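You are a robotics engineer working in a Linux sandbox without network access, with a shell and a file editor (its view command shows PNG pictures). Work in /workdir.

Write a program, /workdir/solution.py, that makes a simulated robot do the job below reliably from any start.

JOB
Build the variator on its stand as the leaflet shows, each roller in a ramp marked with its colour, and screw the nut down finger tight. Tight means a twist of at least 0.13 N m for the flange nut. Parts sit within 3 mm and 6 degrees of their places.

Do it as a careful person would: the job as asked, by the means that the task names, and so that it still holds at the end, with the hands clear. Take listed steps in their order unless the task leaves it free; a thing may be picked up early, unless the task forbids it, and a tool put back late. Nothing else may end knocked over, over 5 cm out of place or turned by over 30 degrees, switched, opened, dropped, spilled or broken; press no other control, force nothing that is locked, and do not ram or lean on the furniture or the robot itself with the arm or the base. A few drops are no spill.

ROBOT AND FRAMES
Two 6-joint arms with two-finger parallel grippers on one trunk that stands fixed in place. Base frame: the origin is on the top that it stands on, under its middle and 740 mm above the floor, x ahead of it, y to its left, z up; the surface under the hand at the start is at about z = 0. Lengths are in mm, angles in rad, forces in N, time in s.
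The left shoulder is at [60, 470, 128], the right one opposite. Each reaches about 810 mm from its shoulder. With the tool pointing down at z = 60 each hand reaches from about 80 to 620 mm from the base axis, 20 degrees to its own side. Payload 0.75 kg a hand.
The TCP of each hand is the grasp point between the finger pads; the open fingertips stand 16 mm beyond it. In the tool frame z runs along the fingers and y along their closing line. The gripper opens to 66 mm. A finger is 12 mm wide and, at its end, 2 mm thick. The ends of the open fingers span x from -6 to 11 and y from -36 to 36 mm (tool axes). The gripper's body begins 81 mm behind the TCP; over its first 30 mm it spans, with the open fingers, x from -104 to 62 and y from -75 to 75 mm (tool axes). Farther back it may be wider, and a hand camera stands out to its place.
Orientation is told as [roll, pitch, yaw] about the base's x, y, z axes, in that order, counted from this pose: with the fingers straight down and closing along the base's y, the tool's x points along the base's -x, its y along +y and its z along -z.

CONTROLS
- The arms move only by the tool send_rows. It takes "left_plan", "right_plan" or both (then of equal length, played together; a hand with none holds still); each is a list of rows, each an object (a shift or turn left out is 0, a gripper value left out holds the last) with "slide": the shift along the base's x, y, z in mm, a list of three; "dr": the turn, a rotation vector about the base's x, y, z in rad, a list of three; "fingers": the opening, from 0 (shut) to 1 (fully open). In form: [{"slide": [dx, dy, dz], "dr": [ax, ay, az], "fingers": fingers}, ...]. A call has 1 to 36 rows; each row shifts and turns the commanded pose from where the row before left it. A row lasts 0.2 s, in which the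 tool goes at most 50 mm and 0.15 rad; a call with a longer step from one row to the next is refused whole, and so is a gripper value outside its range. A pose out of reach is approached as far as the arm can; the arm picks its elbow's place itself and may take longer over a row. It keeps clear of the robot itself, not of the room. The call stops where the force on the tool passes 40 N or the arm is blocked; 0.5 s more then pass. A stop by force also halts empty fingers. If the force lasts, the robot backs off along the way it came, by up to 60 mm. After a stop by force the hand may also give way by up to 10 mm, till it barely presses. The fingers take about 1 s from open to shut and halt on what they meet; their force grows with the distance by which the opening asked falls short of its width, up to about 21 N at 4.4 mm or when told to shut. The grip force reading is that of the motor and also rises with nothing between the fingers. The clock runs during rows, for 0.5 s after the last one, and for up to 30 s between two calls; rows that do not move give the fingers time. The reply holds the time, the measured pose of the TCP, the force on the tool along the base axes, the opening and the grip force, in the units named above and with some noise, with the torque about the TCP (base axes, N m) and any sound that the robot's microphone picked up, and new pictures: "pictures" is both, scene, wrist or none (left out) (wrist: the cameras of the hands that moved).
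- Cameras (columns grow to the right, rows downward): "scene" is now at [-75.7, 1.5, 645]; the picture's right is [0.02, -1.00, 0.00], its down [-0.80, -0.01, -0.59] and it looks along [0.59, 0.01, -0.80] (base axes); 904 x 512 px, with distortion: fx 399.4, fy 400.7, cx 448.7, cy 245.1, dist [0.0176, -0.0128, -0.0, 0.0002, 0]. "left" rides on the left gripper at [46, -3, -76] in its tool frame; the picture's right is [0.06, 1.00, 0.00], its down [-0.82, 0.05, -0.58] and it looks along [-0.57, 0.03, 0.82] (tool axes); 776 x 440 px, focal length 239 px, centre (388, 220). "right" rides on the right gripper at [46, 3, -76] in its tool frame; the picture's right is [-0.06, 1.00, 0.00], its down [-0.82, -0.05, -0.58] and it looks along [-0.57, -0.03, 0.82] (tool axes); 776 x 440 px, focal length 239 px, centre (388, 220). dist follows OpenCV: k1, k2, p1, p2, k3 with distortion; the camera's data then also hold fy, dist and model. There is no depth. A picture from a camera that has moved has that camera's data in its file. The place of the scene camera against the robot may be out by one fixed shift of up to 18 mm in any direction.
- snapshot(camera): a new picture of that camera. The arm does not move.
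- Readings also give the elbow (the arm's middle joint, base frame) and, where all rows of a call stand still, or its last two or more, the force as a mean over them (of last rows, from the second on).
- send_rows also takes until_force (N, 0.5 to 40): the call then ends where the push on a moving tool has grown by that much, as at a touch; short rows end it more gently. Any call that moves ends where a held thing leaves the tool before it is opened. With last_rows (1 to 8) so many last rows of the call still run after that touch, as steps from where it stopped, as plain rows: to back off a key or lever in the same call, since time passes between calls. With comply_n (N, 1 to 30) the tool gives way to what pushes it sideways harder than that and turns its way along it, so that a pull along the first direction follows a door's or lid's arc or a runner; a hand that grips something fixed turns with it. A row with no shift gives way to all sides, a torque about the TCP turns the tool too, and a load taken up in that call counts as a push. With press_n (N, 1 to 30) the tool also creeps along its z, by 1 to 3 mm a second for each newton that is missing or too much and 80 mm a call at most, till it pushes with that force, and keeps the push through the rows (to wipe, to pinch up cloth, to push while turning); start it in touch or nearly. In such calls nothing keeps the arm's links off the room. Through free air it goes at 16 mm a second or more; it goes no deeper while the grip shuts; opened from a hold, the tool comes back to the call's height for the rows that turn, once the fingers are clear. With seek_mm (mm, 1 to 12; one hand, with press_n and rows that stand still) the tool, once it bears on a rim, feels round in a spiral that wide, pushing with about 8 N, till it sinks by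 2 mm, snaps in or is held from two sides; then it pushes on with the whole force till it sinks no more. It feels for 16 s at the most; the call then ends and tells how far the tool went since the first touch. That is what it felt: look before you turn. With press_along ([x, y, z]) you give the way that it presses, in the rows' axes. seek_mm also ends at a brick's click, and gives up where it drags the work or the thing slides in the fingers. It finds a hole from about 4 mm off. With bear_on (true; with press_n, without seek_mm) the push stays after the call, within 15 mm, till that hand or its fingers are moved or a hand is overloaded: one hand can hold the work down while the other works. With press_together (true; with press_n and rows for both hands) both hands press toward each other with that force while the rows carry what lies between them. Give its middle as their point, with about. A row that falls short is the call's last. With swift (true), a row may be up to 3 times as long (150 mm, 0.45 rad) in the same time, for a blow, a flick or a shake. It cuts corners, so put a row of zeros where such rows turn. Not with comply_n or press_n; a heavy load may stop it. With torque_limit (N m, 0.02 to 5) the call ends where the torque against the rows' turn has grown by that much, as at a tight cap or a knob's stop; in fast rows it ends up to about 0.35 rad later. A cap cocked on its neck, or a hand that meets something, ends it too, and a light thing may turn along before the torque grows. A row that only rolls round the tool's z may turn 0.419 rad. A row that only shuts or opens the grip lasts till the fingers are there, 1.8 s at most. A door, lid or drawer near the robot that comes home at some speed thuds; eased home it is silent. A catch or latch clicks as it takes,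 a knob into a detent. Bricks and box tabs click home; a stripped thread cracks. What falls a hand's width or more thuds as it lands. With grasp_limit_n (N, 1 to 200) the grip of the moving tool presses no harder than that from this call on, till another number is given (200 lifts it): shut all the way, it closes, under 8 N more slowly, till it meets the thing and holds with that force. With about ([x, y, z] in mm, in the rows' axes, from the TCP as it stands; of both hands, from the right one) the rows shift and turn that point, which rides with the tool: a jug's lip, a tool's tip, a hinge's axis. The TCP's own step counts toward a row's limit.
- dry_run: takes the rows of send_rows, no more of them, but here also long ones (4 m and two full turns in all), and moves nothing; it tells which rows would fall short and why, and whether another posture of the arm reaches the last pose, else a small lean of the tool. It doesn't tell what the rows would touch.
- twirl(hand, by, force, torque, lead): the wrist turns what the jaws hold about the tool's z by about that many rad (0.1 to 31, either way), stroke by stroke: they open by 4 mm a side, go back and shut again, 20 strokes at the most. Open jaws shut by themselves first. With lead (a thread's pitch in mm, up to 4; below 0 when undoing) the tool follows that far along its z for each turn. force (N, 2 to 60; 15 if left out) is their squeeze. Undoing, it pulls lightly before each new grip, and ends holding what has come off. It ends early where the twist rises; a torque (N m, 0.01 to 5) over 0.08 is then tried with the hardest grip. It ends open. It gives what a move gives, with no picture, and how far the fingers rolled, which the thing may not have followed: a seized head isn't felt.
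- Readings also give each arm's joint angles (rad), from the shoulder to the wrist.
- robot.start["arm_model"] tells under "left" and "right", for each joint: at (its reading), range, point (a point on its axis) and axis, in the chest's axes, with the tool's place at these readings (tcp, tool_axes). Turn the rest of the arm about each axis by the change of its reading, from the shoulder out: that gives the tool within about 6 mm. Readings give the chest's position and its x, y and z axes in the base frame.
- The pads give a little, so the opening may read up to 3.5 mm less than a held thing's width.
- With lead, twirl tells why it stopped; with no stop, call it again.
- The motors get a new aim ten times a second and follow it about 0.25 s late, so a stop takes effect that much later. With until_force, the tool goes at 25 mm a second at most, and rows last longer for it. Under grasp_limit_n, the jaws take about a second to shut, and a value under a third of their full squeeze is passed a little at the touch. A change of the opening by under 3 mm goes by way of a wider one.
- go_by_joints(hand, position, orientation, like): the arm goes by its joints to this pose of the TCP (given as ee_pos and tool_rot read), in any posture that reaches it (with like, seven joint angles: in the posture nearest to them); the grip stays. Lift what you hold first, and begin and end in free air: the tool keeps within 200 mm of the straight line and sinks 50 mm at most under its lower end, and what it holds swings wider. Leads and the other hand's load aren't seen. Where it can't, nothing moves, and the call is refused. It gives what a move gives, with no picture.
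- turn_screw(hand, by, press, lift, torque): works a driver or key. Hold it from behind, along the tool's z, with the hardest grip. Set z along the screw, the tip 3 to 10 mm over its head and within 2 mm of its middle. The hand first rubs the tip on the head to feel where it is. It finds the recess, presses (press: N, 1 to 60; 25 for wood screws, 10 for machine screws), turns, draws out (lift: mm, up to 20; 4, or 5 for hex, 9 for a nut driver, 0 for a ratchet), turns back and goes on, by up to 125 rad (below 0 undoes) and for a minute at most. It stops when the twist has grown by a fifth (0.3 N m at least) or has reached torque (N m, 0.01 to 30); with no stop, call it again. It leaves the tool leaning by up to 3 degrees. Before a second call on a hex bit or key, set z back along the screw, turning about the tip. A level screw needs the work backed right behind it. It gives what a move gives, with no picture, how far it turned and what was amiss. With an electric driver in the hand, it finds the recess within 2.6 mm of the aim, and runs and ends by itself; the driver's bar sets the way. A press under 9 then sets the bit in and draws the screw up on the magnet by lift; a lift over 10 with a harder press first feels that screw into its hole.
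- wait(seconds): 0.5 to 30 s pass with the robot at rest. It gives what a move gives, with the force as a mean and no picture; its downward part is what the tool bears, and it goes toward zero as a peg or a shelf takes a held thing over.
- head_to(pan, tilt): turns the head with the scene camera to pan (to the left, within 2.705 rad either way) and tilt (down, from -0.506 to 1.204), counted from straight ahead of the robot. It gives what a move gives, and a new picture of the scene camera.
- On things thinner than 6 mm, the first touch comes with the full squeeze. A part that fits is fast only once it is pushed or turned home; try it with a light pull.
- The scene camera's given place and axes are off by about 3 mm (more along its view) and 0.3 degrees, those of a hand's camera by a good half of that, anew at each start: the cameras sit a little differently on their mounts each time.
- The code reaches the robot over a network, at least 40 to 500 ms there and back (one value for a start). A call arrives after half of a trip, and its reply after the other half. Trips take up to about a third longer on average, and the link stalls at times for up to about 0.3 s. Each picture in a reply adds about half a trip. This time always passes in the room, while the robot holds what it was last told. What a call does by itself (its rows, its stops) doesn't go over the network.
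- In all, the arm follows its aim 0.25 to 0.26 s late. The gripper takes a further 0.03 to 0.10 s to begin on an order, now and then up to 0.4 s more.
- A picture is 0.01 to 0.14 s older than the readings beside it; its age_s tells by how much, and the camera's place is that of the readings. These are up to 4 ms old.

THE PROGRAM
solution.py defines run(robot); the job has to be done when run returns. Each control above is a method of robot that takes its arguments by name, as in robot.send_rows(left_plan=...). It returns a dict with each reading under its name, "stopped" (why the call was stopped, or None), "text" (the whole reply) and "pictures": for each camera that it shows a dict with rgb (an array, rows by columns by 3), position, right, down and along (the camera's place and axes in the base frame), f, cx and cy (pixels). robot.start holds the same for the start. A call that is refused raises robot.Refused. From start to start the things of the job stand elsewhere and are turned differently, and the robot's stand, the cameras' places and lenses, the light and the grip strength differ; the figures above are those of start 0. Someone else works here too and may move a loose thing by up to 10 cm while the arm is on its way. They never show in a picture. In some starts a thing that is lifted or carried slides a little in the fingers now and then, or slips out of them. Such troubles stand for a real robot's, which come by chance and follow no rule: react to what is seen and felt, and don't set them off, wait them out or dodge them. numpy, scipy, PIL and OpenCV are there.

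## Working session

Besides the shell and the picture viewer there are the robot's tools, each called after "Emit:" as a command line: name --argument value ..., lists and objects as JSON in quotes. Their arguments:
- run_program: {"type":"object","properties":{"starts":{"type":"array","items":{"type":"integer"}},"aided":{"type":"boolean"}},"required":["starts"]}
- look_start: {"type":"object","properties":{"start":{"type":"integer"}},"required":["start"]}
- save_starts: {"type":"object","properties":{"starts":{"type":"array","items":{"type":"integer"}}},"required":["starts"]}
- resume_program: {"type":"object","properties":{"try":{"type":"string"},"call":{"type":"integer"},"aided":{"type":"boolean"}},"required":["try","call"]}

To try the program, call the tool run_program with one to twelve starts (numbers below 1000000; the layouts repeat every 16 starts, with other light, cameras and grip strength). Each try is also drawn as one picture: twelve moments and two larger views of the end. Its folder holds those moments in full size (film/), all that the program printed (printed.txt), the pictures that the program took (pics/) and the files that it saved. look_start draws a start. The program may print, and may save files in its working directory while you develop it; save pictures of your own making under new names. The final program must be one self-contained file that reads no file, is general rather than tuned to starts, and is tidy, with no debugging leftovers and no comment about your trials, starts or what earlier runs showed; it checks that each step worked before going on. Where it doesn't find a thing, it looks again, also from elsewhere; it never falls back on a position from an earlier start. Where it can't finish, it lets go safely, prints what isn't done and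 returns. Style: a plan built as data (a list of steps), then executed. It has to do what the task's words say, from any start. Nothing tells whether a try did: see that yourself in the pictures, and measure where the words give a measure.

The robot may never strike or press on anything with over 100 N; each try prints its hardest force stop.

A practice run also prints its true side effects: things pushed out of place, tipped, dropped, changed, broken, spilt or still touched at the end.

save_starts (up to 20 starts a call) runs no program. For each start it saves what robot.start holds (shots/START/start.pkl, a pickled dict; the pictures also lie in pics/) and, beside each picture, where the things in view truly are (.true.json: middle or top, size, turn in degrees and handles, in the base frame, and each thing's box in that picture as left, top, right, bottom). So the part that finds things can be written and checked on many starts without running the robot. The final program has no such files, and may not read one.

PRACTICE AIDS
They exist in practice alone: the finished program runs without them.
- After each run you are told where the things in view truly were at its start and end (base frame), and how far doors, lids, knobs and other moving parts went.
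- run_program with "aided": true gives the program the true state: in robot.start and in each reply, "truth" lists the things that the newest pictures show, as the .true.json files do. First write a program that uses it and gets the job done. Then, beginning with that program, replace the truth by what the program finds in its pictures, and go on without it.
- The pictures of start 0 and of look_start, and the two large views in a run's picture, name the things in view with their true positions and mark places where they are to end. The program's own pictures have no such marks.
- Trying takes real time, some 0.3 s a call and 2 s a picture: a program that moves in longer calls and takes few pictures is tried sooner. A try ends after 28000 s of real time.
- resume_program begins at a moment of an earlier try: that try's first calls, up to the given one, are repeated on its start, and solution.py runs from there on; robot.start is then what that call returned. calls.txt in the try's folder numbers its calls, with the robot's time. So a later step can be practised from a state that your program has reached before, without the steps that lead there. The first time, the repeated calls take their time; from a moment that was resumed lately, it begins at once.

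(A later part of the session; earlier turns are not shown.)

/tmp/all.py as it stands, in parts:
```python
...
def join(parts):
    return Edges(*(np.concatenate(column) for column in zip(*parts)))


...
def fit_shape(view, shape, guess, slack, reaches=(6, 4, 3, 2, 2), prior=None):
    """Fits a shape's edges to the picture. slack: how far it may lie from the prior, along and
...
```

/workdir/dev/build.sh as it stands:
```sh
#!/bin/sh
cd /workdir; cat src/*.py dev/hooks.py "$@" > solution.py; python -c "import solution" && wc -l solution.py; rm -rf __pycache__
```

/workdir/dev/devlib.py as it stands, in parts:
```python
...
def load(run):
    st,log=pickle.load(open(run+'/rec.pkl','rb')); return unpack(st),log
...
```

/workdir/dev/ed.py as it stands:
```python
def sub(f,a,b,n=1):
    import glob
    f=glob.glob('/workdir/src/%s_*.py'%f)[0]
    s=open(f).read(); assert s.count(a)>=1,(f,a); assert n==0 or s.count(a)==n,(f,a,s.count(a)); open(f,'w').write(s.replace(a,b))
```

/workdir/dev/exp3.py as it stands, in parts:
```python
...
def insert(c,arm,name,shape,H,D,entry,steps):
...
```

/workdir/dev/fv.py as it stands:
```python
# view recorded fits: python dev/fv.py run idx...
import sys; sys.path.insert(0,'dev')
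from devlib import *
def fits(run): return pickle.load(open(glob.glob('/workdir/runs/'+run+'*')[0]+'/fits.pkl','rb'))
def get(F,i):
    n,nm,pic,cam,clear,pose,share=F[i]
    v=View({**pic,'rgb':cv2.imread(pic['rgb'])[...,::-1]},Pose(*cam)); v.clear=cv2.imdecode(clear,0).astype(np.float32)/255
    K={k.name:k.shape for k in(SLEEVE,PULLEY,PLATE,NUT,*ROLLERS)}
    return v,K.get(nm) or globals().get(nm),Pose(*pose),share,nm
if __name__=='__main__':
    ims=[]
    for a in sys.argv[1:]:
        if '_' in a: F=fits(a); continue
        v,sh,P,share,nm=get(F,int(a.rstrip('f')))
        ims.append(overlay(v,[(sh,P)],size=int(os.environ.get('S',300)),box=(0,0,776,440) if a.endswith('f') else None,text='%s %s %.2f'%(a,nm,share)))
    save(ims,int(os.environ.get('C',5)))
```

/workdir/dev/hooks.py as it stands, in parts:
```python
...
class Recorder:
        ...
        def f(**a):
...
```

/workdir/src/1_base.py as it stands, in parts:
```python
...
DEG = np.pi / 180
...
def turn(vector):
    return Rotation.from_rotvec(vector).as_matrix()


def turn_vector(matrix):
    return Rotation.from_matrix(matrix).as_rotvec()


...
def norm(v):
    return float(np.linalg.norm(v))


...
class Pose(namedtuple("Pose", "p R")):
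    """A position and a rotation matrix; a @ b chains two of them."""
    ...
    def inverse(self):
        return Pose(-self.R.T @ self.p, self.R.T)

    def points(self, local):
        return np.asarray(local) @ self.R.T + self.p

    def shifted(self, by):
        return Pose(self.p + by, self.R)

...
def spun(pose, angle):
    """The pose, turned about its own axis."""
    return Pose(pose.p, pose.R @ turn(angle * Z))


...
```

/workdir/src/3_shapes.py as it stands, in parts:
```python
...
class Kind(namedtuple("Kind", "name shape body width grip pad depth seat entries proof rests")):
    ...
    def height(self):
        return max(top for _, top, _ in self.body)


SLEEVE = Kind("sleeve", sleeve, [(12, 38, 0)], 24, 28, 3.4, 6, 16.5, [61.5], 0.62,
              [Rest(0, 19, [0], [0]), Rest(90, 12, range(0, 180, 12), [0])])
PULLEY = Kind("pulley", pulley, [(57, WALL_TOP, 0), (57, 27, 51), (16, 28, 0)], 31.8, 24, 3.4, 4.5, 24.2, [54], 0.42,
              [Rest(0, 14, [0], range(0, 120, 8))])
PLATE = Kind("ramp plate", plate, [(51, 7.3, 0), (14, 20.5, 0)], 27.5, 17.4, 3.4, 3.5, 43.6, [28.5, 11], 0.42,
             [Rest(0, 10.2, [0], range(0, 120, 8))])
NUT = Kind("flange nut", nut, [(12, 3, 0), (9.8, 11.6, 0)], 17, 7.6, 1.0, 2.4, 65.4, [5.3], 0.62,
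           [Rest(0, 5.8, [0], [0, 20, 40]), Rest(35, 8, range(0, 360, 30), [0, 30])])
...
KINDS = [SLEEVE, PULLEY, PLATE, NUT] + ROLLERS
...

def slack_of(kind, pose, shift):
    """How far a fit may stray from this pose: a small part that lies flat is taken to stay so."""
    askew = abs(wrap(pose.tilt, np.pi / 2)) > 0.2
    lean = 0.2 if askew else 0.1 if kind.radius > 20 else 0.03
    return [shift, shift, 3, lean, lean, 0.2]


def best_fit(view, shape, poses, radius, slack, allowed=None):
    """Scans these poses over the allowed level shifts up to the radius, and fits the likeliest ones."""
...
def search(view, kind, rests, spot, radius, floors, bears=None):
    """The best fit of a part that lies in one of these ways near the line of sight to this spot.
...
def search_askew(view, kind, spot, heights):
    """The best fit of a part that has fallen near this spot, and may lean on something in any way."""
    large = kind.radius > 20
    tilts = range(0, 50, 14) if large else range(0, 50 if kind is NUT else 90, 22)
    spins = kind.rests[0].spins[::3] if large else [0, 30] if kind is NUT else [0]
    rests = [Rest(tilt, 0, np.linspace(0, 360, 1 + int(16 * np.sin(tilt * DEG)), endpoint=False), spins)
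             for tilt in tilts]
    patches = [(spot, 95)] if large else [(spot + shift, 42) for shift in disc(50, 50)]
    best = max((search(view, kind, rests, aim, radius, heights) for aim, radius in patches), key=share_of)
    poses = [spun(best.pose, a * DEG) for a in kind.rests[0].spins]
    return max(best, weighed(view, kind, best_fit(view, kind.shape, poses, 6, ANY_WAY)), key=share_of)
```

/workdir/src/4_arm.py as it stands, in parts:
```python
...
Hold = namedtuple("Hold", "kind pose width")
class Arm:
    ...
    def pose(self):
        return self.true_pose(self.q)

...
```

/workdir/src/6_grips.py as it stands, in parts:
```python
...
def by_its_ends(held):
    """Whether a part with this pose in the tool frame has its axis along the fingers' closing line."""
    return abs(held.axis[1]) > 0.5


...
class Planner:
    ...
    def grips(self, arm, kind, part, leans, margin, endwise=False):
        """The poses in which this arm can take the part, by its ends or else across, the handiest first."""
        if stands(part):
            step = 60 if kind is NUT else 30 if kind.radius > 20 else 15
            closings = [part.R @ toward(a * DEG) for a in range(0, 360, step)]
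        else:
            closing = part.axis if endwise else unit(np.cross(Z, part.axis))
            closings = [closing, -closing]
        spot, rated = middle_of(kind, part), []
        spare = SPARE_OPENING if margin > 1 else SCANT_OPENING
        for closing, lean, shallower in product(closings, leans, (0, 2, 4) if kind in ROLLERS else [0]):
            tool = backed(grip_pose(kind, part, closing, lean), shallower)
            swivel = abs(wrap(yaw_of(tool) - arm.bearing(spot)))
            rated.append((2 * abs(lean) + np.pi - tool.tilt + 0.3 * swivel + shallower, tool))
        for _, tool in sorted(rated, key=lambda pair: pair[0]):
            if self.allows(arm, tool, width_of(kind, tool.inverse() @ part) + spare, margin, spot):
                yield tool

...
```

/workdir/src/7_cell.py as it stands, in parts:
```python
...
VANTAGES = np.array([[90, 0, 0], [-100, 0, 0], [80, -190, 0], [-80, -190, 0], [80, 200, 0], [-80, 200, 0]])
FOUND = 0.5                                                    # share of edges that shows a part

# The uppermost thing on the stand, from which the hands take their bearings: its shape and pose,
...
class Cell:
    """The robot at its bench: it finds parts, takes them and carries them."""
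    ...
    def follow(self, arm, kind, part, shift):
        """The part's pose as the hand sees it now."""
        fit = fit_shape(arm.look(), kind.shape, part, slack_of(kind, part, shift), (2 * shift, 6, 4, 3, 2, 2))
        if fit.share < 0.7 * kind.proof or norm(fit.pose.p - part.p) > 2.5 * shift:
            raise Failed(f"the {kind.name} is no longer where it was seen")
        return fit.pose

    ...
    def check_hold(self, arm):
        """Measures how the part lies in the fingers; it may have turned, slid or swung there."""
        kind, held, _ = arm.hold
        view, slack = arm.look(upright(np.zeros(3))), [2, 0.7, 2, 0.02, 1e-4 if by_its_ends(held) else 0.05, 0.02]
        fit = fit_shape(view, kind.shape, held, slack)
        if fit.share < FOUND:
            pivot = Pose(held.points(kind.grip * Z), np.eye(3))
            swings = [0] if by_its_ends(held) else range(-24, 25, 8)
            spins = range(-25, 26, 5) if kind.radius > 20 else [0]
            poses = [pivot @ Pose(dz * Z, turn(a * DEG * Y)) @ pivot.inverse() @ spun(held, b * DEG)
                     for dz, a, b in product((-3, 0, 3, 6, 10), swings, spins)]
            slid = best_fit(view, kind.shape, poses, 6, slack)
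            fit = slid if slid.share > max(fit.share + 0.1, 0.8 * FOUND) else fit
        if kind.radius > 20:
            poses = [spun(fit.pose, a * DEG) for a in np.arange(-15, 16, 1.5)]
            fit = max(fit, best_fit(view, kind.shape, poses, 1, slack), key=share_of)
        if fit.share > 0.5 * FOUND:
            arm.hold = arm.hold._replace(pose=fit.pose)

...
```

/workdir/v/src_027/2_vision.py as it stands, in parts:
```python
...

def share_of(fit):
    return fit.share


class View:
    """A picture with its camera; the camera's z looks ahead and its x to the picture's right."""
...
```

```bash
cd /workdir; awk '$1>=462 && $1<=560' runs/027_start121/out.txt | cut -c1-150 | grep -v "settle\|calibrate\|set_fingers" | head -40; awk '$1>=40 && $1<=100' runs/027_start121/out.txt | cut -c1-150 | grep -v "settle\|calibrate\|set_fingers" | head -40
```

```text
 467 250      #115 plate fit[ 157.7 -168.8    0.5]<t0 y80> sh0.93 n141 d [-0.  -0.2  0.4]
 470 252      #116 plate fit[ 3.3 -0.  30. ]<t0 y-0> sh0.86 n118 d [ 0.1 -0.1 -0. ]
 470 252      #117 plate fit[ 3.3 -0.  30. ]<t0 y-0> sh0.86 n118 d [-0.  0.  0.]
 475 253    STOPPED stopped in row 16 (right hand): the held thing left the tool; the commanded pose is now the measured one
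 475 253    FAILED the ramp plate slipped out of the right hand
 475 253  is_mounted ramp plate
 477 254    #118 plate fit[296.9 -56.9  55.1]<t0 y135> sh0.19 n153 d [0.5 1.2 1.7]
 477 254  is_mounted -> False 
 477 254  mount ramp plate
 477 254    inspect_askew ramp plate [296.  -61.2  33.6]
 479 255      #119 ramp plate fit[296.6 -58.2  61.8]<t0 y27> sh0.86 n150 d [0.6 3.  9.6]
 509 256      #120 plate fit[296.7 -58.2  61.8]<t0 y27> sh0.88 n149 d [ 0.1 -0.  -0. ]
 509 256    inspect_askew -> (right [296.7 -58.2  61.8]<t0 y27>) 
 509 256    pick right ramp plate [296.7 -58.2  61.8]<t0 y27> [298.6 -55.2  92.1]<t0 y57>
 512 258      #121 plate fit[296.6 -58.2  61.7]<t0 y27> sh0.79 n146 d [-0.2  0.  -0.1]
 521 266      #122 plate fit[296.5 -57.7  61.4]<t3 y30> sh0.28 n144 d [-0.1  0.5 -0.3]
 521 266      FAILED the ramp plate is no longer where it was seen
 521 266    FAILED the ramp plate is no longer where it was seen
 521 266  is_mounted ramp plate
 523 267    #123 plate fit[296.9 -58.3  53.5]<t0 y32> sh0.84 n166 d [ 0.5 -0.2  0.1]
 523 267    #124 covered_pulley fit[296.6 -58.5  53.4]<t0 y32> sh0.76 n309 d [ 0.2 -0.3  0.1]
 523 267  is_mounted -> True 
 523 267  start_nut
 523 267    inspect flange nut [394.2 -71.9  15.8]
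 525 268      #125 flange nut fit[406.2 -75.4   7.5]<t0 y31> sh0.97 n71 d [12.1 -3.5 -8.3]
 525 268    inspect -> (right [406.2 -75.4   7.5]<t0 y31>) 
 525 268    pick right flange nut [406.2 -75.4   7.5]<t0 y31> [407.2 -75.4  29.2]<t0 y1>
 530 270      #126 nut fit[406.  -75.5   8.3]<t1 y35> sh1.00 n71 d [-0.2 -0.1  0.7]
 536 275      #127 nut fit[405.9 -75.5   8.5]<t1 y35> sh1.00 n70 d [-0.1 -0.   0.3]
 539 277      #128 nut fit[ 1.   0.1 23.2]<t1 y-30> sh0.70 n47 d [-0.4  0.1  1.2]
 542 278    #129 covered_pulley fit[296.7 -58.7  53.5]<t0 y32> sh0.88 n212 d [ 0.2 -0.2  0. ]
 542 278    line_up  5.30
 542 278      #130 nut fit[ 0.7 -0.1 23.8]<t2 y-30> sh0.78 n46 d [-0.2 -0.1  0.5]
 542 278      #131 covered_pulley fit[296.7 -58.7  53.5]<t0 y32> sh0.88 n212 d [ 0.  0. -0.]
 545 280    lower [296.7 -58.7  82.6]<t0 y92> -3.00
 548 282    lower ->  gap -1.5 []
 555 284    roll ->  q 2.81 lag -0.005 twist 0.03 z 103.3
 556 286  nut_is_on
 560 287    #132 covered_pulley fit[296.8 -57.3  53.1]<t0 y32> sh0.77 n303 d [ 0.1  1.4 -0.3]
 560 287    #133 nut fit[296.9 -57.3  82.4]<t0 y48> sh0.97 n71 d [ 0.1 -0.   7.5]
  42  11      #12 sleeve fit[459.5 116.9  11.9]<t90 y89> sh0.59 n64 d [ -7.2 -24.4  -7.1]
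  42  11    survey 0
  46  13    survey ->  sleve:466,141;384,-70;419,133;226,-217; puley:341,246;305,228; ramte:156,-168;242,-300; flaut:394,-71;478,144;429,136;233,-222;
  46  13    inspect sleeve [466.7 141.3  19. ]
  53  14      #13 sleeve fit[451.8 135.3  11.2]<t1 y-5> sh0.74 n81 d [-14.9  -6.   -7.8]
  53  14      #14 flange nut fit[457.5 130.8  14.2]<t29 y146> sh0.60 n72 d [  5.8  -4.6 -16. ]
  53  14    inspect -> (left [451.8 135.3  11.2]<t1 y-5>) 
  53  14    transfer -> ([451.8 135.3  11.2]<t1 y-5> [452.4 132.3  49.8]<t1 y-80> [136.7   3.5   0. ]<t0 y-6>) 
  53  14    pick left sleeve [451.8 135.3  11.2]<t1 y-5> [452.4 132.3  49.8]<t1 y-80>
  58  16      #15 sleeve fit[452.7 134.7  10.8]<t0 y-5> sh0.40 n81 d [ 0.9 -0.5 -0.5]
  58  16      FAILED the sleeve is no longer where it was seen
  58  16    FAILED the sleeve is no longer where it was seen
  58  16  is_mounted sleeve
  65  18    #16 sleeve fit[295.6 -60.3  24.5]<t0 y0> sh0.30 n82 d [-1.3 -1.9 -2. ]
  65  18  is_mounted -> False 
  65  18  mount sleeve
  65  18    inspect sleeve [384.  -70.4  29. ]
  68  19      #17 sleeve fit[393.8 -81.9   9.2]<t0 y-5> sh0.35 n82 d [  9.8 -11.5 -19.8]
  68  19    survey 0
  73  21    survey ->  sleve:466,141;384,-70;419,133;224,-217; puley:341,247;305,228; ramte:155,-168;242,-300; flaut:394,-71;478,144;429,136;231,-222;
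  73  21    inspect sleeve [466.7 141.3  19. ]
  79  22      #18 sleeve fit[452.2 135.5  11.3]<t0 y-5> sh0.74 n81 d [-14.6  -5.8  -7.7]
  79  22      #19 flange nut fit[458.6 131.   14.3]<t32 y150> sh0.57 n72 d [  6.5  -4.6 -15.9]
  79  22    inspect -> (left [452.2 135.5  11.3]<t0 y-5>) 
  79  22    transfer -> ([452.2 135.5  11.3]<t0 y-5> [452.7 132.4  49.8]<t0 y-80> [136.7   3.5   0. ]<t0 y-6>) 
  79  22    pick left sleeve [452.2 135.5  11.3]<t0 y-5> [452.7 132.4  49.8]<t0 y-80>
  84  24      #20 sleeve fit[452.3 134.9  11. ]<t1 y-5> sh0.43 n81 d [ 0.1 -0.6 -0.3]
  84  24      FAILED the sleeve is no longer where it was seen
  84  24    FAILED the sleeve is no longer where it was seen
  84  24  is_mounted sleeve
  91  26    #21 sleeve fit[295.6 -60.1  25.4]<t0 y0> sh0.27 n82 d [-1.3 -1.7 -1.1]
  91  26  is_mounted -> False 
  91  26  mount sleeve
  91  26    inspect sleeve [384.  -70.4  29. ]
  94  27      #22 sleeve fit[357.6 -87.8  22. ]<t90 y90> sh0.31 n62 d [-26.4 -17.4  -7. ]
  94  27    survey 0
  99  29    survey ->  sleve:466,141;384,-70;419,133;224,-217; puley:341,246;305,228; ramte:155,-168;239,-321; flaut:394,-71;478,144;429,136;231,-222;
  99  29    inspect sleeve [466.7 141.3  19. ]
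```

```bash
cd /workdir; awk '$1>=99 && $1<=135' runs/027_start121/out.txt | cut -c1-150 | grep "#"; C=3 S=480 python dev/fv.py 027_start121 13 15 20 25 26 27
```

```text
 105  30      #23 sleeve fit[451.7 135.4  11.3]<t0 y4> sh0.81 n81 d [-15.1  -5.8  -7.7]
 105  30      #24 flange nut fit[457.4 131.2  14.4]<t29 y150> sh0.62 n72 d [  5.7  -4.4 -15.9]
 110  32      #25 sleeve fit[452.  136.1  11.8]<t1 y4> sh0.84 n81 d [0.3 0.6 0.6]
 112  34      #26 sleeve fit[452.  136.1  12.4]<t1 y4> sh0.81 n81 d [-0.   0.   0.6]
 115  36      #27 sleeve fit[ 3.6  0.1 36.6]<t1 y-75> sh0.89 n53 d [ 0.1  0.1 -1.4]
 121  37      #28 sleeve fit[ 3.8  0.1 36.4]<t0 y-75> sh0.89 n53 d [ 0.2  0.  -0.2]
 135  44      #29 sleeve fit[138.3   2.6   1.3]<t1 y-3> sh0.84 n82 d [  1.7  -0.9 -17.7]
 135  44      #30 flange nut fit[140.6  11.1   0.6]<t0 y21> sh0.49 n72 d [  2.3   8.7 -19.6]
```

View /workdir/v/a.png

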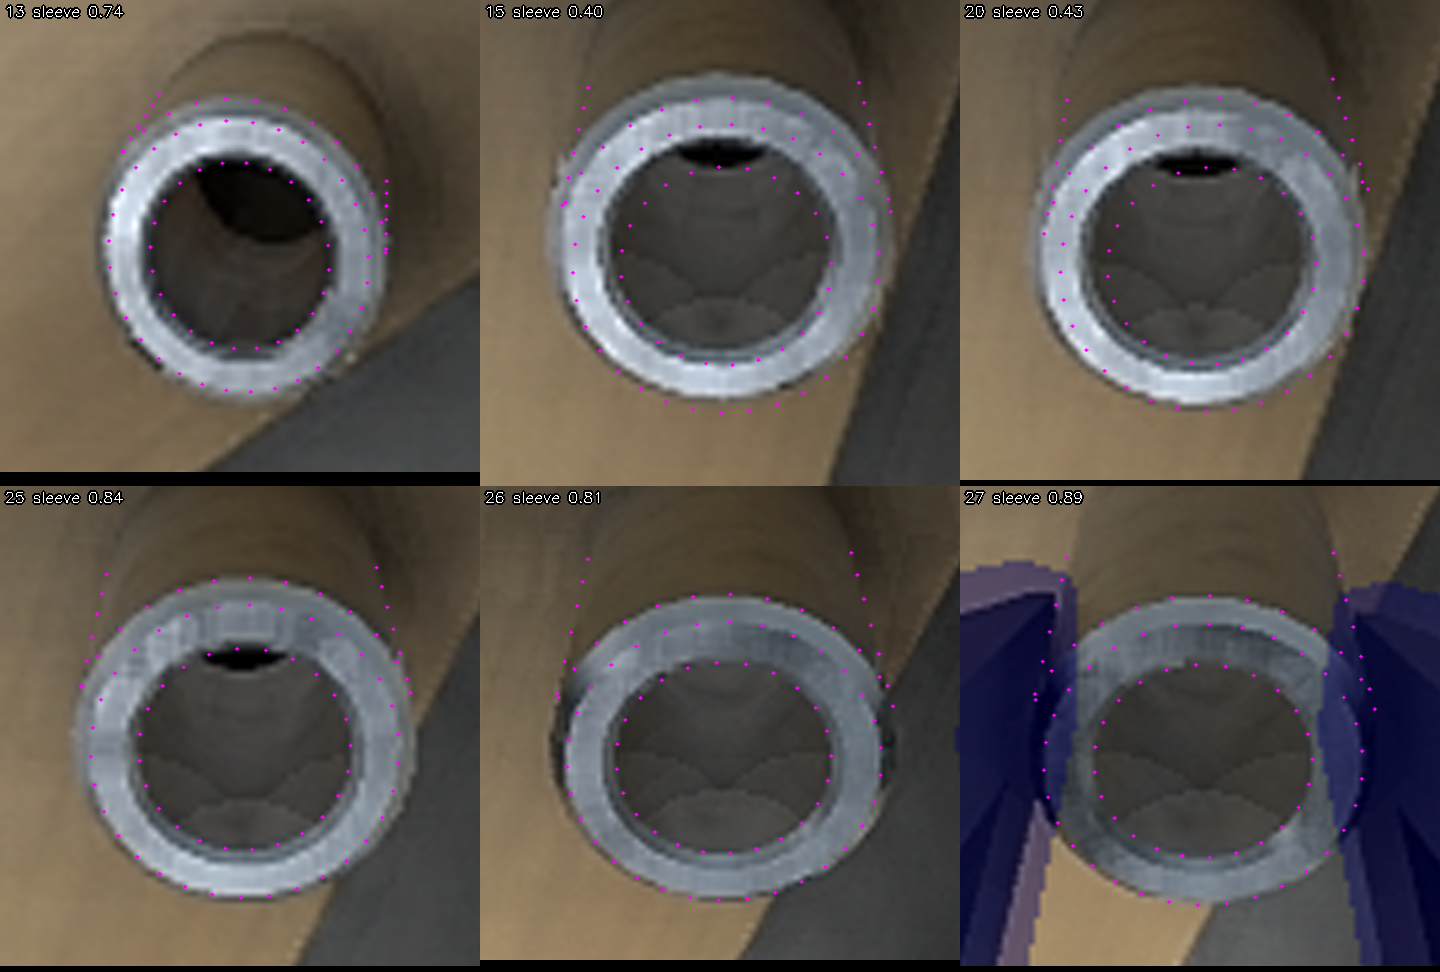

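```bash
cd /workdir; cat > /tmp/t.py <<'EOF'
import sys; sys.path.insert(0,'dev')
from fv import *
import time,re
K={k.name:k for k in KINDS}; K.update(plate=PLATE,nut=NUT)
tot={}
for run in sorted(glob.glob('/workdir/runs/02[4-7]_*')):
    try: F=pickle.load(open(run+'/fits.pkl','rb'))
    except Exception: continue
    out=[]; inpick=False
    for l in open(run+'/out.txt'):
        if re.match(r'\s*\d+\s+\d+    pick ',l): inpick=True
        elif re.match(r'\s*\d+\s+\d+ {2,4}[a-z]',l) or 'set_fingers' in l: inpick=False
        m=re.search(r'#(\d+) ',l)
        if m and inpick:
            i=int(m.group(1)); f=F[i]; kind=K[f[1]]; tot.setdefault(kind.name,[]).append(f[6])
            if f[6]<0.72:
                v,sh,P,share,nm=get(F,i)
                r=best_fit(v,sh,[P.shifted(dz*Z) for dz in(-2,0,2)],5,slack_of(kind,P,5))
                out.append('%d %s:%.2f>%.2f d%.1f'%(i,nm[:5],share,r.share,norm(r.pose.p-P.p)))
    if out: print(run[-12:],' | '.join(out))
for k,v in tot.items(): print(k,len(v),np.percentile(v,[0,2,10,50]))
EOF
python /tmp/t.py
```

```text
024_start100 8 sleev:0.67>0.66 d0.1 | 9 sleev:0.70>0.70 d0.1 | 85 plate:0.47>0.48 d0.1 | 86 plate:0.43>0.44 d0.1
024_start102 114 plate:0.71>0.71 d0.0
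024_start106 103 plate:0.72>0.72 d0.1
024_start108 105 plate:0.63>0.64 d0.0 | 106 plate:0.66>0.67 d0.0
024_start109 42 red r:0.71>0.71 d0.0
024_start112 14 sleev:0.62>0.81 d0.7 | 15 sleev:0.68>0.40 d4.2 | 16 sleev:0.69>0.42 d3.1 | 43 pulle:0.05>0.06 d7.2
/024_start39 8 sleev:0.44>0.65 d3.9 | 9 sleev:0.58>0.53 d1.4 | 10 sleev:0.63>0.63 d0.1 | 11 sleev:0.65>0.67 d0.0
025_start113 22 sleev:0.60>0.77 d0.4
025_start114 31 pulle:0.13>0.17 d4.3 | 35 pulle:0.23>0.89 d1.7 | 49 pulle:0.22>0.26 d2.9 | 54 pulle:0.09>0.09 d5.4
025_start115 106 sleev:0.61>0.52 d1.5 | 107 sleev:0.52>0.61 d3.0 | 108 sleev:0.60>0.61 d2.3 | 128 sleev:0.71>0.48 d1.4 | 129 sleev:0.42>0.45 d1.5
025_start116 78 green:0.64>0.66 d1.0
025_start119 8 sleev:0.58>0.76 d1.5
026_start113 21 sleev:0.68>0.79 d0.3 | 22 sleev:0.63>0.63 d0.1
026_start114 108 plate:0.66>0.66 d0.0 | 109 plate:0.72>0.73 d0.1
026_start115 25 sleev:0.42>0.42 d1.9 | 39 sleev:0.38>0.42 d0.3 | 90 sleev:0.42>0.43 d2.5
026_start117 46 pulle:0.04>0.06 d4.5
026_start119 8 sleev:0.55>0.76 d1.2 | 53 red r:0.49>0.44 d1.2 | 54 red r:0.42>0.44 d0.3 | 55 red r:0.42>0.42 d1.1 | 56 red r:0.45>0.45 d0.2
027_start121 15 sleev:0.40>0.84 d2.2 | 20 sleev:0.43>0.84 d1.8 | 122 plate:0.28>0.30 d0.9
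027_start122 37 pulle:0.12>0.14 d5.0
027_start124 105 plate:0.72>0.74 d0.0
027_start126 64 red r:0.71>0.74 d2.2
027_start128 15 sleev:0.72>0.45 d4.5
027_start130 97 plate:0.70>0.70 d0.0
027_start131 30 pulle:0.04>0.06 d6.5
027_start132 8 sleev:0.00>0.01 d5.7 | 95 plate:0.71>0.71 d0.0 | 96 plate:0.69>0.69 d0.0
sleeve 168 [0.   0.42 0.63 0.84]
pulley 167 [0.04 0.1  0.85 0.91]
red roller 249 [0.42 0.71 0.8  0.89]
green roller 235 [0.64 0.79 0.84 0.93]
ramp plate 80 [0.28 0.45 0.71 0.82]
flange nut 108 [0.8  0.82 0.89 0.96]
```

```bash
cd /workdir; C=3 S=480 python dev/fv.py 026_start119 53 56 024_start100 85 86 024_start108 105 027_start126 64
```

```text
(no output)
```

View /workdir/v/a.png

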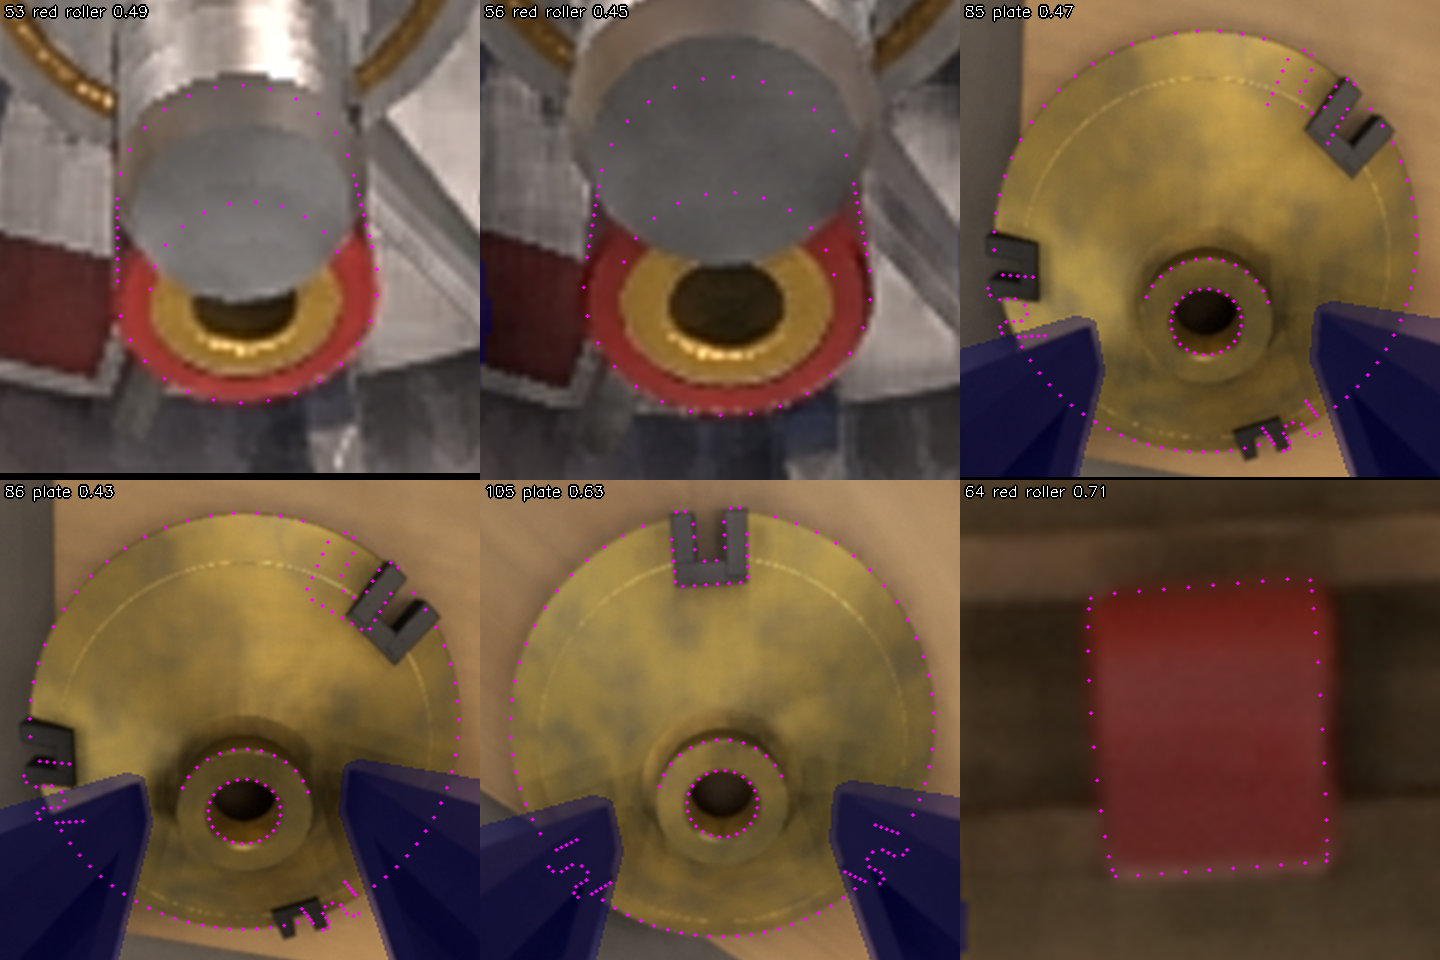

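```bash
cd /workdir; cat > /tmp/e.py <<'EOF'
import sys; sys.path.insert(0,'dev')
from ed import sub
sub(7,'''        fit = fit_shape(arm.look(), kind.shape, part, slack_of(kind, part, shift), (2 * shift, 6, 4, 3, 2, 2))
''','''        view, slack = arm.look(), slack_of(kind, part, shift)
        fit = fit_shape(view, kind.shape, part, slack, (2 * shift, 6, 4, 3, 2, 2))
        if fit.share < SURE:
            poses = [pose.shifted(dz * Z) for pose in slightly_spun(kind, part) for dz in (-2, 0, 2)]
            fit = improved(fit, best_fit(view, kind.shape, poses, shift, slack))
''')
sub(7,'''        if fit.share < FOUND:
            pivot = Pose(held.points(kind.grip * Z), np.eye(3))
            swings = [0] if by_its_ends(held) else range(-24, 25, 8)
            spins = range(-25, 26, 5) if kind.radius > 20 else [0]
            poses = [pivot @ Pose(dz * Z, turn(a * DEG * Y)) @ pivot.inverse() @ spun(held, b * DEG)
                     for dz, a, b in product((-3, 0, 3, 6, 10), swings, spins)]
            slid = best_fit(view, kind.shape, poses, 6, slack)
            fit = slid if slid.share > max(fit.share + 0.1, 0.8 * FOUND) else fit
        if kind.radius > 20:
''','''        if fit.share < SURE:
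            pivot = Pose(held.points(kind.grip * Z), np.eye(3))
            swings = [0] if by_its_ends(held) else range(-24, 25, 8)
            poses = [pivot @ Pose(dz * Z, turn(a * DEG * Y)) @ pivot.inverse() @ pose
                     for dz, a, pose in product((-3, 0, 3, 6, 10), swings, slightly_spun(kind, held))]
            fit = improved(fit, best_fit(view, kind.shape, poses, 6, slack))
        if kind.is_disc:
''')
sub(7,'''FOUND = 0.5                                                    # share of edges that shows a part
''','')
sub(2,'''

def share_of(fit):
    return fit.share
''','''FOUND, SURE = 0.5, 0.7                                         # the shares that show a thing, and leave no doubt


def share_of(fit):
    return fit.share


def improved(fit, rival):
    """The rival, if it is clearly the better fit."""
    return rival if rival.share > max(fit.share + 0.1, 0.8 * FOUND) else fit
''')
sub(3,'''        return max(top for _, top, _ in self.body)
''','''        return max(top for _, top, _ in self.body)

    @property
    def is_disc(self):
        return self.radius > self.height
''')
sub(3,"0.1 if kind.radius > 20 else","0.1 if kind.is_disc else")
sub(3,'''    large = kind.radius > 20
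    tilts = range(0, 50, 14) if large else''','''    tilts = range(0, 50, 14) if kind.is_disc else''')
sub(3,"spins[::3] if large else","spins[::3] if kind.is_disc else")
sub(3,"[(spot, 95)] if large else","[(spot, 95)] if kind.is_disc else")
sub(6,"30 if kind.radius > 20 else","30 if kind.is_disc else")
sub(3,"return self.radius > self.height","return self.radius > 2 * self.height")
sub(3,'''def slack_of(''','''def slightly_spun(kind, pose):
    return [spun(pose, a * DEG) for a in range(-24, 25, 4)] if kind.is_disc else [pose]


def slack_of(''')
EOF
python /tmp/e.py; grep -n "radius > 20" src/*.py; sh dev/build.sh; cat > /tmp/t.py <<'EOF'
import sys; sys.path.insert(0,'dev')
from fv import *
import time,re
print([(k.name,k.is_disc) for k in KINDS])
class A:
    def look(s,t=None): return s.v
for run,i,k in (('024_start100',85,PLATE),('024_start100',86,PLATE),('027_start121',15,SLEEVE),('026_start119',53,RED_ROLLER)):
    a=A(); a.v,sh,P,share,_=get(fits(run),i); t=time.time(); Q=Cell.follow(None,a,k,P,5); print(share,fit_shape(a.v,sh,Q,[1,1,1,.01,.01,.01],(2,2)).share,Q.p-P.p,(Q.yaw-P.yaw)/DEG,time.time()-t)
# check_hold with the raised trigger on all recorded doubtful holds
K={k.name:k for k in KINDS}; K.update(plate=PLATE,nut=NUT)
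for run in sorted(glob.glob('/workdir/runs/02[467]_*')):
    F=pickle.load(open(run+'/fits.pkl','rb')); out=[]
    for i,f in enumerate(F):
        if f[1] in K and norm(f[5][0])<70 and 0.5<=f[6]<0.7:
            a=A(); a.v,sh,P,share,_=get(F,i); a.hold=Hold(K[f[1]],P,10); Cell.check_hold(None,a); Q=a.hold.pose
            s2=fit_shape(a.v,sh,Q,[1,1,1,.01,.01,.01],(2,2)).share
            out.append('%d %s %.2f'%(i,f[1][:5],share)+('>%.2f %s %.0f'%(s2,(Q.p-P.p).round(1),norm(turn_vector(Q.R@P.R.T))/DEG) if norm(Q.p-P.p)>0.6 else ''))
    if out: print(run[-12:],' | '.join(out))
EOF
python /tmp/t.py
```

```text
1982 solution.py
[('sleeve', False), ('pulley', True), ('ramp plate', True), ('flange nut', False), ('red roller', False), ('green roller', False)]
0.46853146853146854 0.7103448275862069 [-0.06  0.06  0.08] -12.170770397923429 0.21888375282287598
0.4326241134751773 0.7272727272727273 [-0.03  0.08 -0.06] -12.446496704615296 0.22928333282470703
0.3950617283950617 0.8271604938271605 [-0.83  1.61  1.23] 0.030629224282224674 0.05220532417297363
0.4909090909090909 0.45454545454545453 [ 0.3   0.47 -0.62] -0.3984945143695061 0.054738521575927734
024_start100 32 red r 0.67 | 35 red r 0.50 | 42 red r 0.63 | 44 red r 0.58 | 53 red r 0.63 | 62 green 0.59>0.59 [-2.3  0.   5.8] 0 | 71 green 0.65 | 80 green 0.65 | 114 nut 0.53 | 116 nut 0.50
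024_start101 52 red r 0.62>0.86 [-1.  -0.2  2.7] 0 | 118 nut 0.61 | 120 nut 0.64
024_start102 84 green 0.53>0.94 [-1.   0.4  2.8] 0 | 115 plate 0.65 | 116 plate 0.65
024_start104 17 sleev 0.66 | 49 red r 0.65 | 76 green 0.50>0.78 [-1.3  0.6  3.2] 0 | 117 nut 0.67
024_start106 80 green 0.58>1.00 [-1.1  0.1  3.1] 0 | 98 green 0.57>0.95 [-1.1 -0.3  3.2] 0 | 121 nut 0.67>0.74 [-0.2 -0.1  0.7] 0
024_start108 49 red r 0.60 | 51 red r 0.60 | 58 red r 0.68 | 60 red r 0.68 | 67 red r 0.61 | 69 red r 0.56 | 78 green 0.50>0.62 [-1.3  0.4  3.2] 0 | 107 plate 0.63 | 108 plate 0.62 | 110 plate 0.61 | 111 plate 0.59 | 121 nut 0.67 | 123 nut 0.56
024_start109 46 red r 0.50 | 57 red r 0.50 | 64 red r 0.59 | 66 red r 0.56>0.63 [-1.1 -0.4  3. ] 0 | 75 green 0.60>0.80 [-1.2 -0.3  3.2] 0 | 84 green 0.68 | 93 green 0.53>0.56 [-2.4  1.   6.2] 0 | 103 plate 0.68 | 104 plate 0.68 | 115 nut 0.69 | 117 nut 0.67
024_start110 28 sleev 0.60 | 30 sleev 0.52 | 69 red r 0.65 | 97 green 0.68 | 124 nut 0.60 | 126 nut 0.67
024_start112 10 sleev 0.56 | 11 sleev 0.58>0.90 [ 0.3 -0.1 -0.7] 2 | 80 red r 0.60 | 89 green 0.55>0.80 [-1.2  0.2  3.3] 0 | 130 nut 0.64>0.64 [-0.2  0.   0.6] 0
/024_start39 72 red r 0.65 | 81 green 0.50 | 110 plate 0.61 | 111 plate 0.60 | 121 nut 0.56>0.67 [-0.3 -0.1  1.1] 1 | 123 nut 0.60
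/024_start41 81 green 0.63>0.90 [-1.1 -0.2  2.9] 0 | 101 green 0.67
/024_start43 71 green 0.57>0.75 [-1.3 -0.3  3.2] 0 | 80 green 0.63 | 118 nut 0.67
026_start114 14 sleev 0.65 | 103 green 0.65>0.90 [-1.2  0.3  3.1] 0 | 110 plate 0.68
026_start116 106 nut 0.64
026_start117 105 green 0.67
026_start118 101 green 0.68
026_start119 57 red r 0.63>0.64 [-0.4 -0.2  2.4] 10 | 71 red r 0.63 | 146 nut 0.67>0.72 [-0.3 -0.1  1. ] 1
026_start120 98 green 0.57
027_start121 62 red r 0.68 | 91 green 0.55
027_start123 46 red r 0.55 | 84 green 0.67 | 95 green 0.60 | 124 nut 0.67>0.71 [-0.4 -0.1  0.6] 1 | 126 nut 0.67
027_start124 72 red r 0.53 | 106 plate 0.68 | 107 plate 0.68 | 109 plate 0.66 | 110 plate 0.66 | 121 nut 0.67 | 123 nut 0.61
027_start125 80 green 0.65>0.90 [-1.2 -0.1  3.3] 0 | 89 green 0.65 | 98 green 0.69>0.83 [-1.3  1.6  3.3] 0 | 119 nut 0.57>0.65 [-0.4 -0.1  0.8] 0 | 121 nut 0.67
027_start126 29 sleev 0.58 | 48 red r 0.56 | 50 red r 0.56 | 57 red r 0.58 | 59 red r 0.53 | 78 green 0.50 | 97 green 0.53 | 125 nut 0.65 | 127 nut 0.56 | 129 nut 0.67
027_start127 72 green 0.50>0.75 [-1.2  0.5  3.1] 0 | 114 nut 0.53>0.72 [-4.9 -0.3 -0.5] 1
027_start128 26 sleev 0.60>0.60 [0.1 0.1 0.6] 0 | 85 green 0.62>0.81 [-1.2 -0.   3.1] 0
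027_start130 74 green 0.60>0.76 [-1.2  0.4  3.1] 0 | 99 plate 0.69
027_start131 51 red r 0.65 | 69 red r 0.50>0.62 [-1.2 -0.2  3.3] 0 | 78 green 0.62 | 87 green 0.62 | 96 green 0.50>0.68 [-1.3  0.1  3.3] 0 | 114 plate 0.69 | 127 nut 0.65 | 129 nut 0.68
027_start132 20 sleev 0.53 | 39 red r 0.53>0.65 [-0.  -1.1  0.1] 0 | 48 red r 0.65 | 58 red r 0.54 | 60 red r 0.53 | 70 green 0.53 | 97 plate 0.68 | 98 plate 0.68 | 100 plate 0.69 | 101 plate 0.68 | 123 nut 0.53 | 125 nut 0.66>0.73 [0.1 0.1 3.3] 16
```

```bash
cd /workdir; grep -A6 -B6 "#114 " runs/027_start127/out.txt | cut -c1-120; C=4 S=380 python dev/fv.py 027_start127 114 115 117 72 024_start106 80 027_start132 123 125 20
```

```text
 364 212      #110 nut fit[234.  -22.7   8.7]<t1 y46> sh0.93 n71 d [-0.1  0.  -0.2]
 365 213      set_fingers ->  0 w 15.9
 367 214      #111 nut fit[ 0.1  0.  20.7]<t1 y87> sh0.49 n43 d [-1.2  0.  -0.6]
 367 214      #112 nut fit[-4.8 -0.1 31.7]<t16 y87> sh0.70 n47 d [-3.  -0.1 14. ]
 371 215    #113 covered_pulley fit[ 297.  -116.7   52.9]<t0 y32> sh0.82 n192 d [-0.7 -0.6 -0.1]
 371 215    line_up  5.30
 371 215      #114 nut fit[-4.7 -0.2 31.6]<t16 y87> sh0.53 n45 d [ 0.  -0.1 -0.1]
 371 215      #115 covered_pulley fit[ 297.  -116.7   52.9]<t0 y32> sh0.82 n192 d [-0. -0. -0.]
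 376 219      settle ->  [ 0.3 -0.1  0.4]
 376 219    lower [ 297.  -116.7   82. ]<t0 y-28> -3.00
 378 220    lower ->  gap 0.4 []
 384 222    roll ->  q 2.80 lag 0.003 twist 0.02 z 110.0
 386 224    set_fingers ->  30 w 30.0
```

View /workdir/v/a.png

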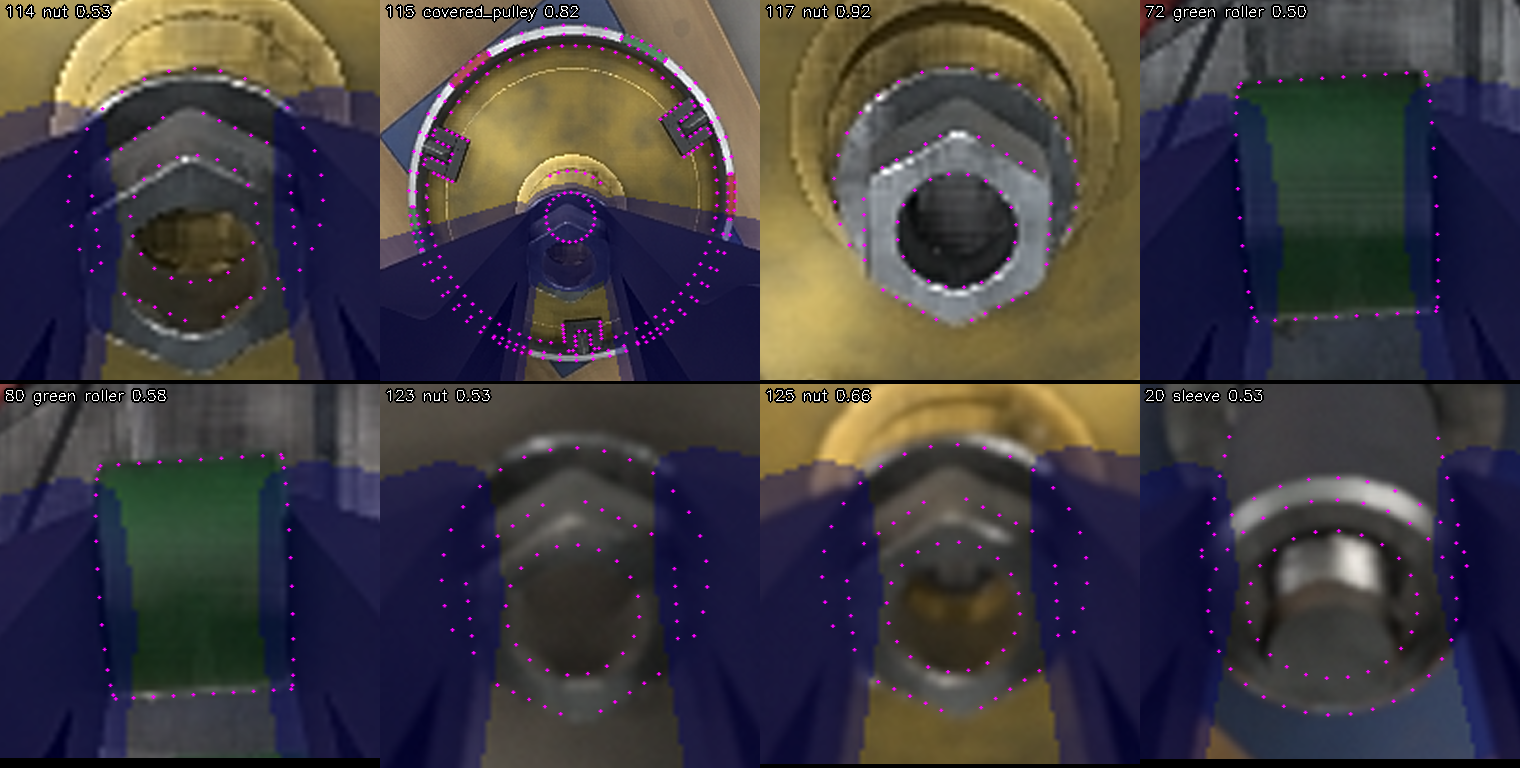

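```bash
cd /workdir; cat > /tmp/t.py <<'EOF'
import glob,re,numpy as np
np.set_printoptions(precision=2,suppress=True)
S={}; wide=[]
for d in sorted(glob.glob('runs/02[3-7]_*')):
    prev=None; first=False
    for l in open(d+'/out.txt'):
        if 'set_fingers ->  0' in l: first=True
        m=re.search(r'^\s*(\d+)\s+(\d+).*#(\d+) ([a-z ]+) fit\[([^\]]*)\]<t(\d+) y(-?\d+)> sh([\d.]+) n(\d+) d \[([^\]]*)\]',l)
        if not m: continue
        p=np.array(m.group(5).split(),float); dd=np.array(m.group(10).split(),float); k=m.group(4); sh=float(m.group(8))
        if np.linalg.norm(p)>70 or k in('shape','fingertips'): prev=None; continue
        if prev and prev[0]==m.group(2) and prev[1]==k:
            if prev[2]<0.5 and sh>max(prev[2]+.1,.4) and np.linalg.norm(p-prev[3])>1.5: wide.append('%s#%s %s %.2f>%.2f %s'%(d[5:].replace('_start','_'),m.group(3),k[:5],prev[2],sh,(p-prev[3]).round(0).astype(int)))
        else: S.setdefault((k,first),[]).append(np.r_[sh,dd]); first=False
        prev=(m.group(2),k,sh,p)
for k,v in sorted(S.items()):
    v=np.array(v); print(k,len(v),'share',np.percentile(v[:,0],[0,2,10,50]),'d mean',v[:,1:].mean(0),'sd',v[:,1:].std(0))
print('\n'.join(wide))
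EOF
python /tmp/t.py
```

```text
('green roller', False) 141 share [0.42 0.47 0.53 0.78] d mean [-0.08  0.03  0.16] sd [0.2  0.1  0.23]
('green roller', True) 137 share [0.76 0.82 0.84 0.94] d mean [-0.23 -0.02 -0.05] sd [0.43 0.08 0.41]
('nut', False) 50 share [0.5  0.53 0.61 0.77] d mean [-0.14 -0.01  0.28] sd [0.41 0.12 0.69]
('nut', True) 56 share [0.26 0.39 0.55 0.73] d mean [-0.33 -0.06  0.29] sd [0.63 0.16 0.75]
('plate', False) 88 share [0.51 0.61 0.71 0.79] d mean [0.07 0.01 0.07] sd [0.26 0.06 0.52]
('plate', True) 45 share [0.47 0.47 0.66 0.79] d mean [-0.03 -0.08 -0.03] sd [0.39 0.08 0.52]
('pulley', False) 88 share [0.12 0.16 0.85 0.9 ] d mean [0.02 0.   0.12] sd [0.32 0.04 0.7 ]
('pulley', True) 87 share [0.75 0.81 0.85 0.89] d mean [ 0.03 -0.01 -0.17] sd [0.45 0.09 0.63]
('red roller', False) 141 share [0.47 0.5  0.56 0.89] d mean [0.03 0.01 0.03] sd [0.15 0.08 0.23]
('red roller', True) 145 share [0.47 0.58 0.69 0.94] d mean [-0.17 -0.02 -0.02] sd [0.47 0.08 0.35]
('sleeve', False) 107 share [0.47 0.54 0.77 0.93] d mean [ 0.09 -0.    0.09] sd [0.22 0.06 0.4 ]
('sleeve', True) 88 share [0.35 0.42 0.77 0.89] d mean [ 0.05 -0.01 -0.2 ] sd [0.35 0.12 0.64]
023_37#24 sleev 0.36>0.96 [-2  0 -2]
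024_106#18 sleev 0.44>0.84 [-1  0  2]
024_41#122 nut 0.45>0.78 [-5  0  1]
026_118#139 nut 0.38>0.82 [-4  0 -1]
026_120#29 pulle 0.41>0.93 [1 0 2]
027_122#23 sleev 0.35>0.98 [-1  0 -2]
027_123#75 green 0.47>0.84 [-1  1  3]
027_126#97 green 0.42>0.53 [-2  0  6]
027_127#112 nut 0.49>0.70 [-5  0 11]
027_132#123 nut 0.26>0.53 [-4 -1 -2]
```

```bash
cd /workdir; for a in 024_start41:121 026_start118:138 027_start132:122 027_start127:111; do grep -B3 -A1 "#${a#*:} " runs/${a%:*}/out.txt | cut -c1-110; done; C=4 S=380 python dev/fv.py 024_start41 121 122 026_start118 138 139 027_start132 122 123 027_start127 111 112
```

```text
 457 265      settle ->  [-0.3  0.  -0.4]
 457 266      #120 nut fit[395.6 -74.2   9.1]<t1 y34> sh1.00 n70 d [ 0.  -0.   0.5]
 458 267      set_fingers ->  0 w 16.2
 460 268      #121 nut fit[ 2.2 -0.1 21.4]<t1 y30> sh0.45 n47 d [ 1.  -0.1 -0.2]
 460 268      #122 nut fit[-2.9 -0.3 22.3]<t6 y30> sh0.78 n45 d [-1.  -0.3  4.4]
 620 286      settle ->  [ 0.2 -0.4 -0.9]
 620 287      #137 nut fit[ 449.6 -182.7    9.4]<t1 y42> sh0.96 n70 d [ 0.1 -0.1  0.3]
 621 288      set_fingers ->  0 w 16.0
 623 289      #138 nut fit[ 2.  -0.1 23. ]<t0 y-30> sh0.38 n45 d [ 1.1 -0.1  0.7]
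 623 289      #139 nut fit[-1.5 -0.2 21.8]<t1 y-30> sh0.82 n44 d [ 0.7 -0.2  3.2]
 420 246      settle ->  [ 0.3  0.4 -0.6]
 420 247      #121 nut fit[148.2   3.   -0.2]<t1 y12> sh0.93 n70 d [-0.1 -0.4  0.1]
 421 248      set_fingers ->  0 w 16.1
 423 249      #122 nut fit[ 1.5  0.2 22.7]<t0 y89> sh0.26 n47 d [0.4 0.2 0.5]
 423 249      #123 nut fit[-2.9 -0.6 21.1]<t15 y89> sh0.53 n43 d [-0.9 -0.6  2.6]
 364 211      settle ->  [ 0.1 -0.3  0.7]
 364 212      #110 nut fit[234.  -22.7   8.7]<t1 y46> sh0.93 n71 d [-0.1  0.  -0.2]
 365 213      set_fingers ->  0 w 15.9
 367 214      #111 nut fit[ 0.1  0.  20.7]<t1 y87> sh0.49 n43 d [-1.2  0.  -0.6]
 367 214      #112 nut fit[-4.8 -0.1 31.7]<t16 y87> sh0.70 n47 d [-3.  -0.1 14. ]
```

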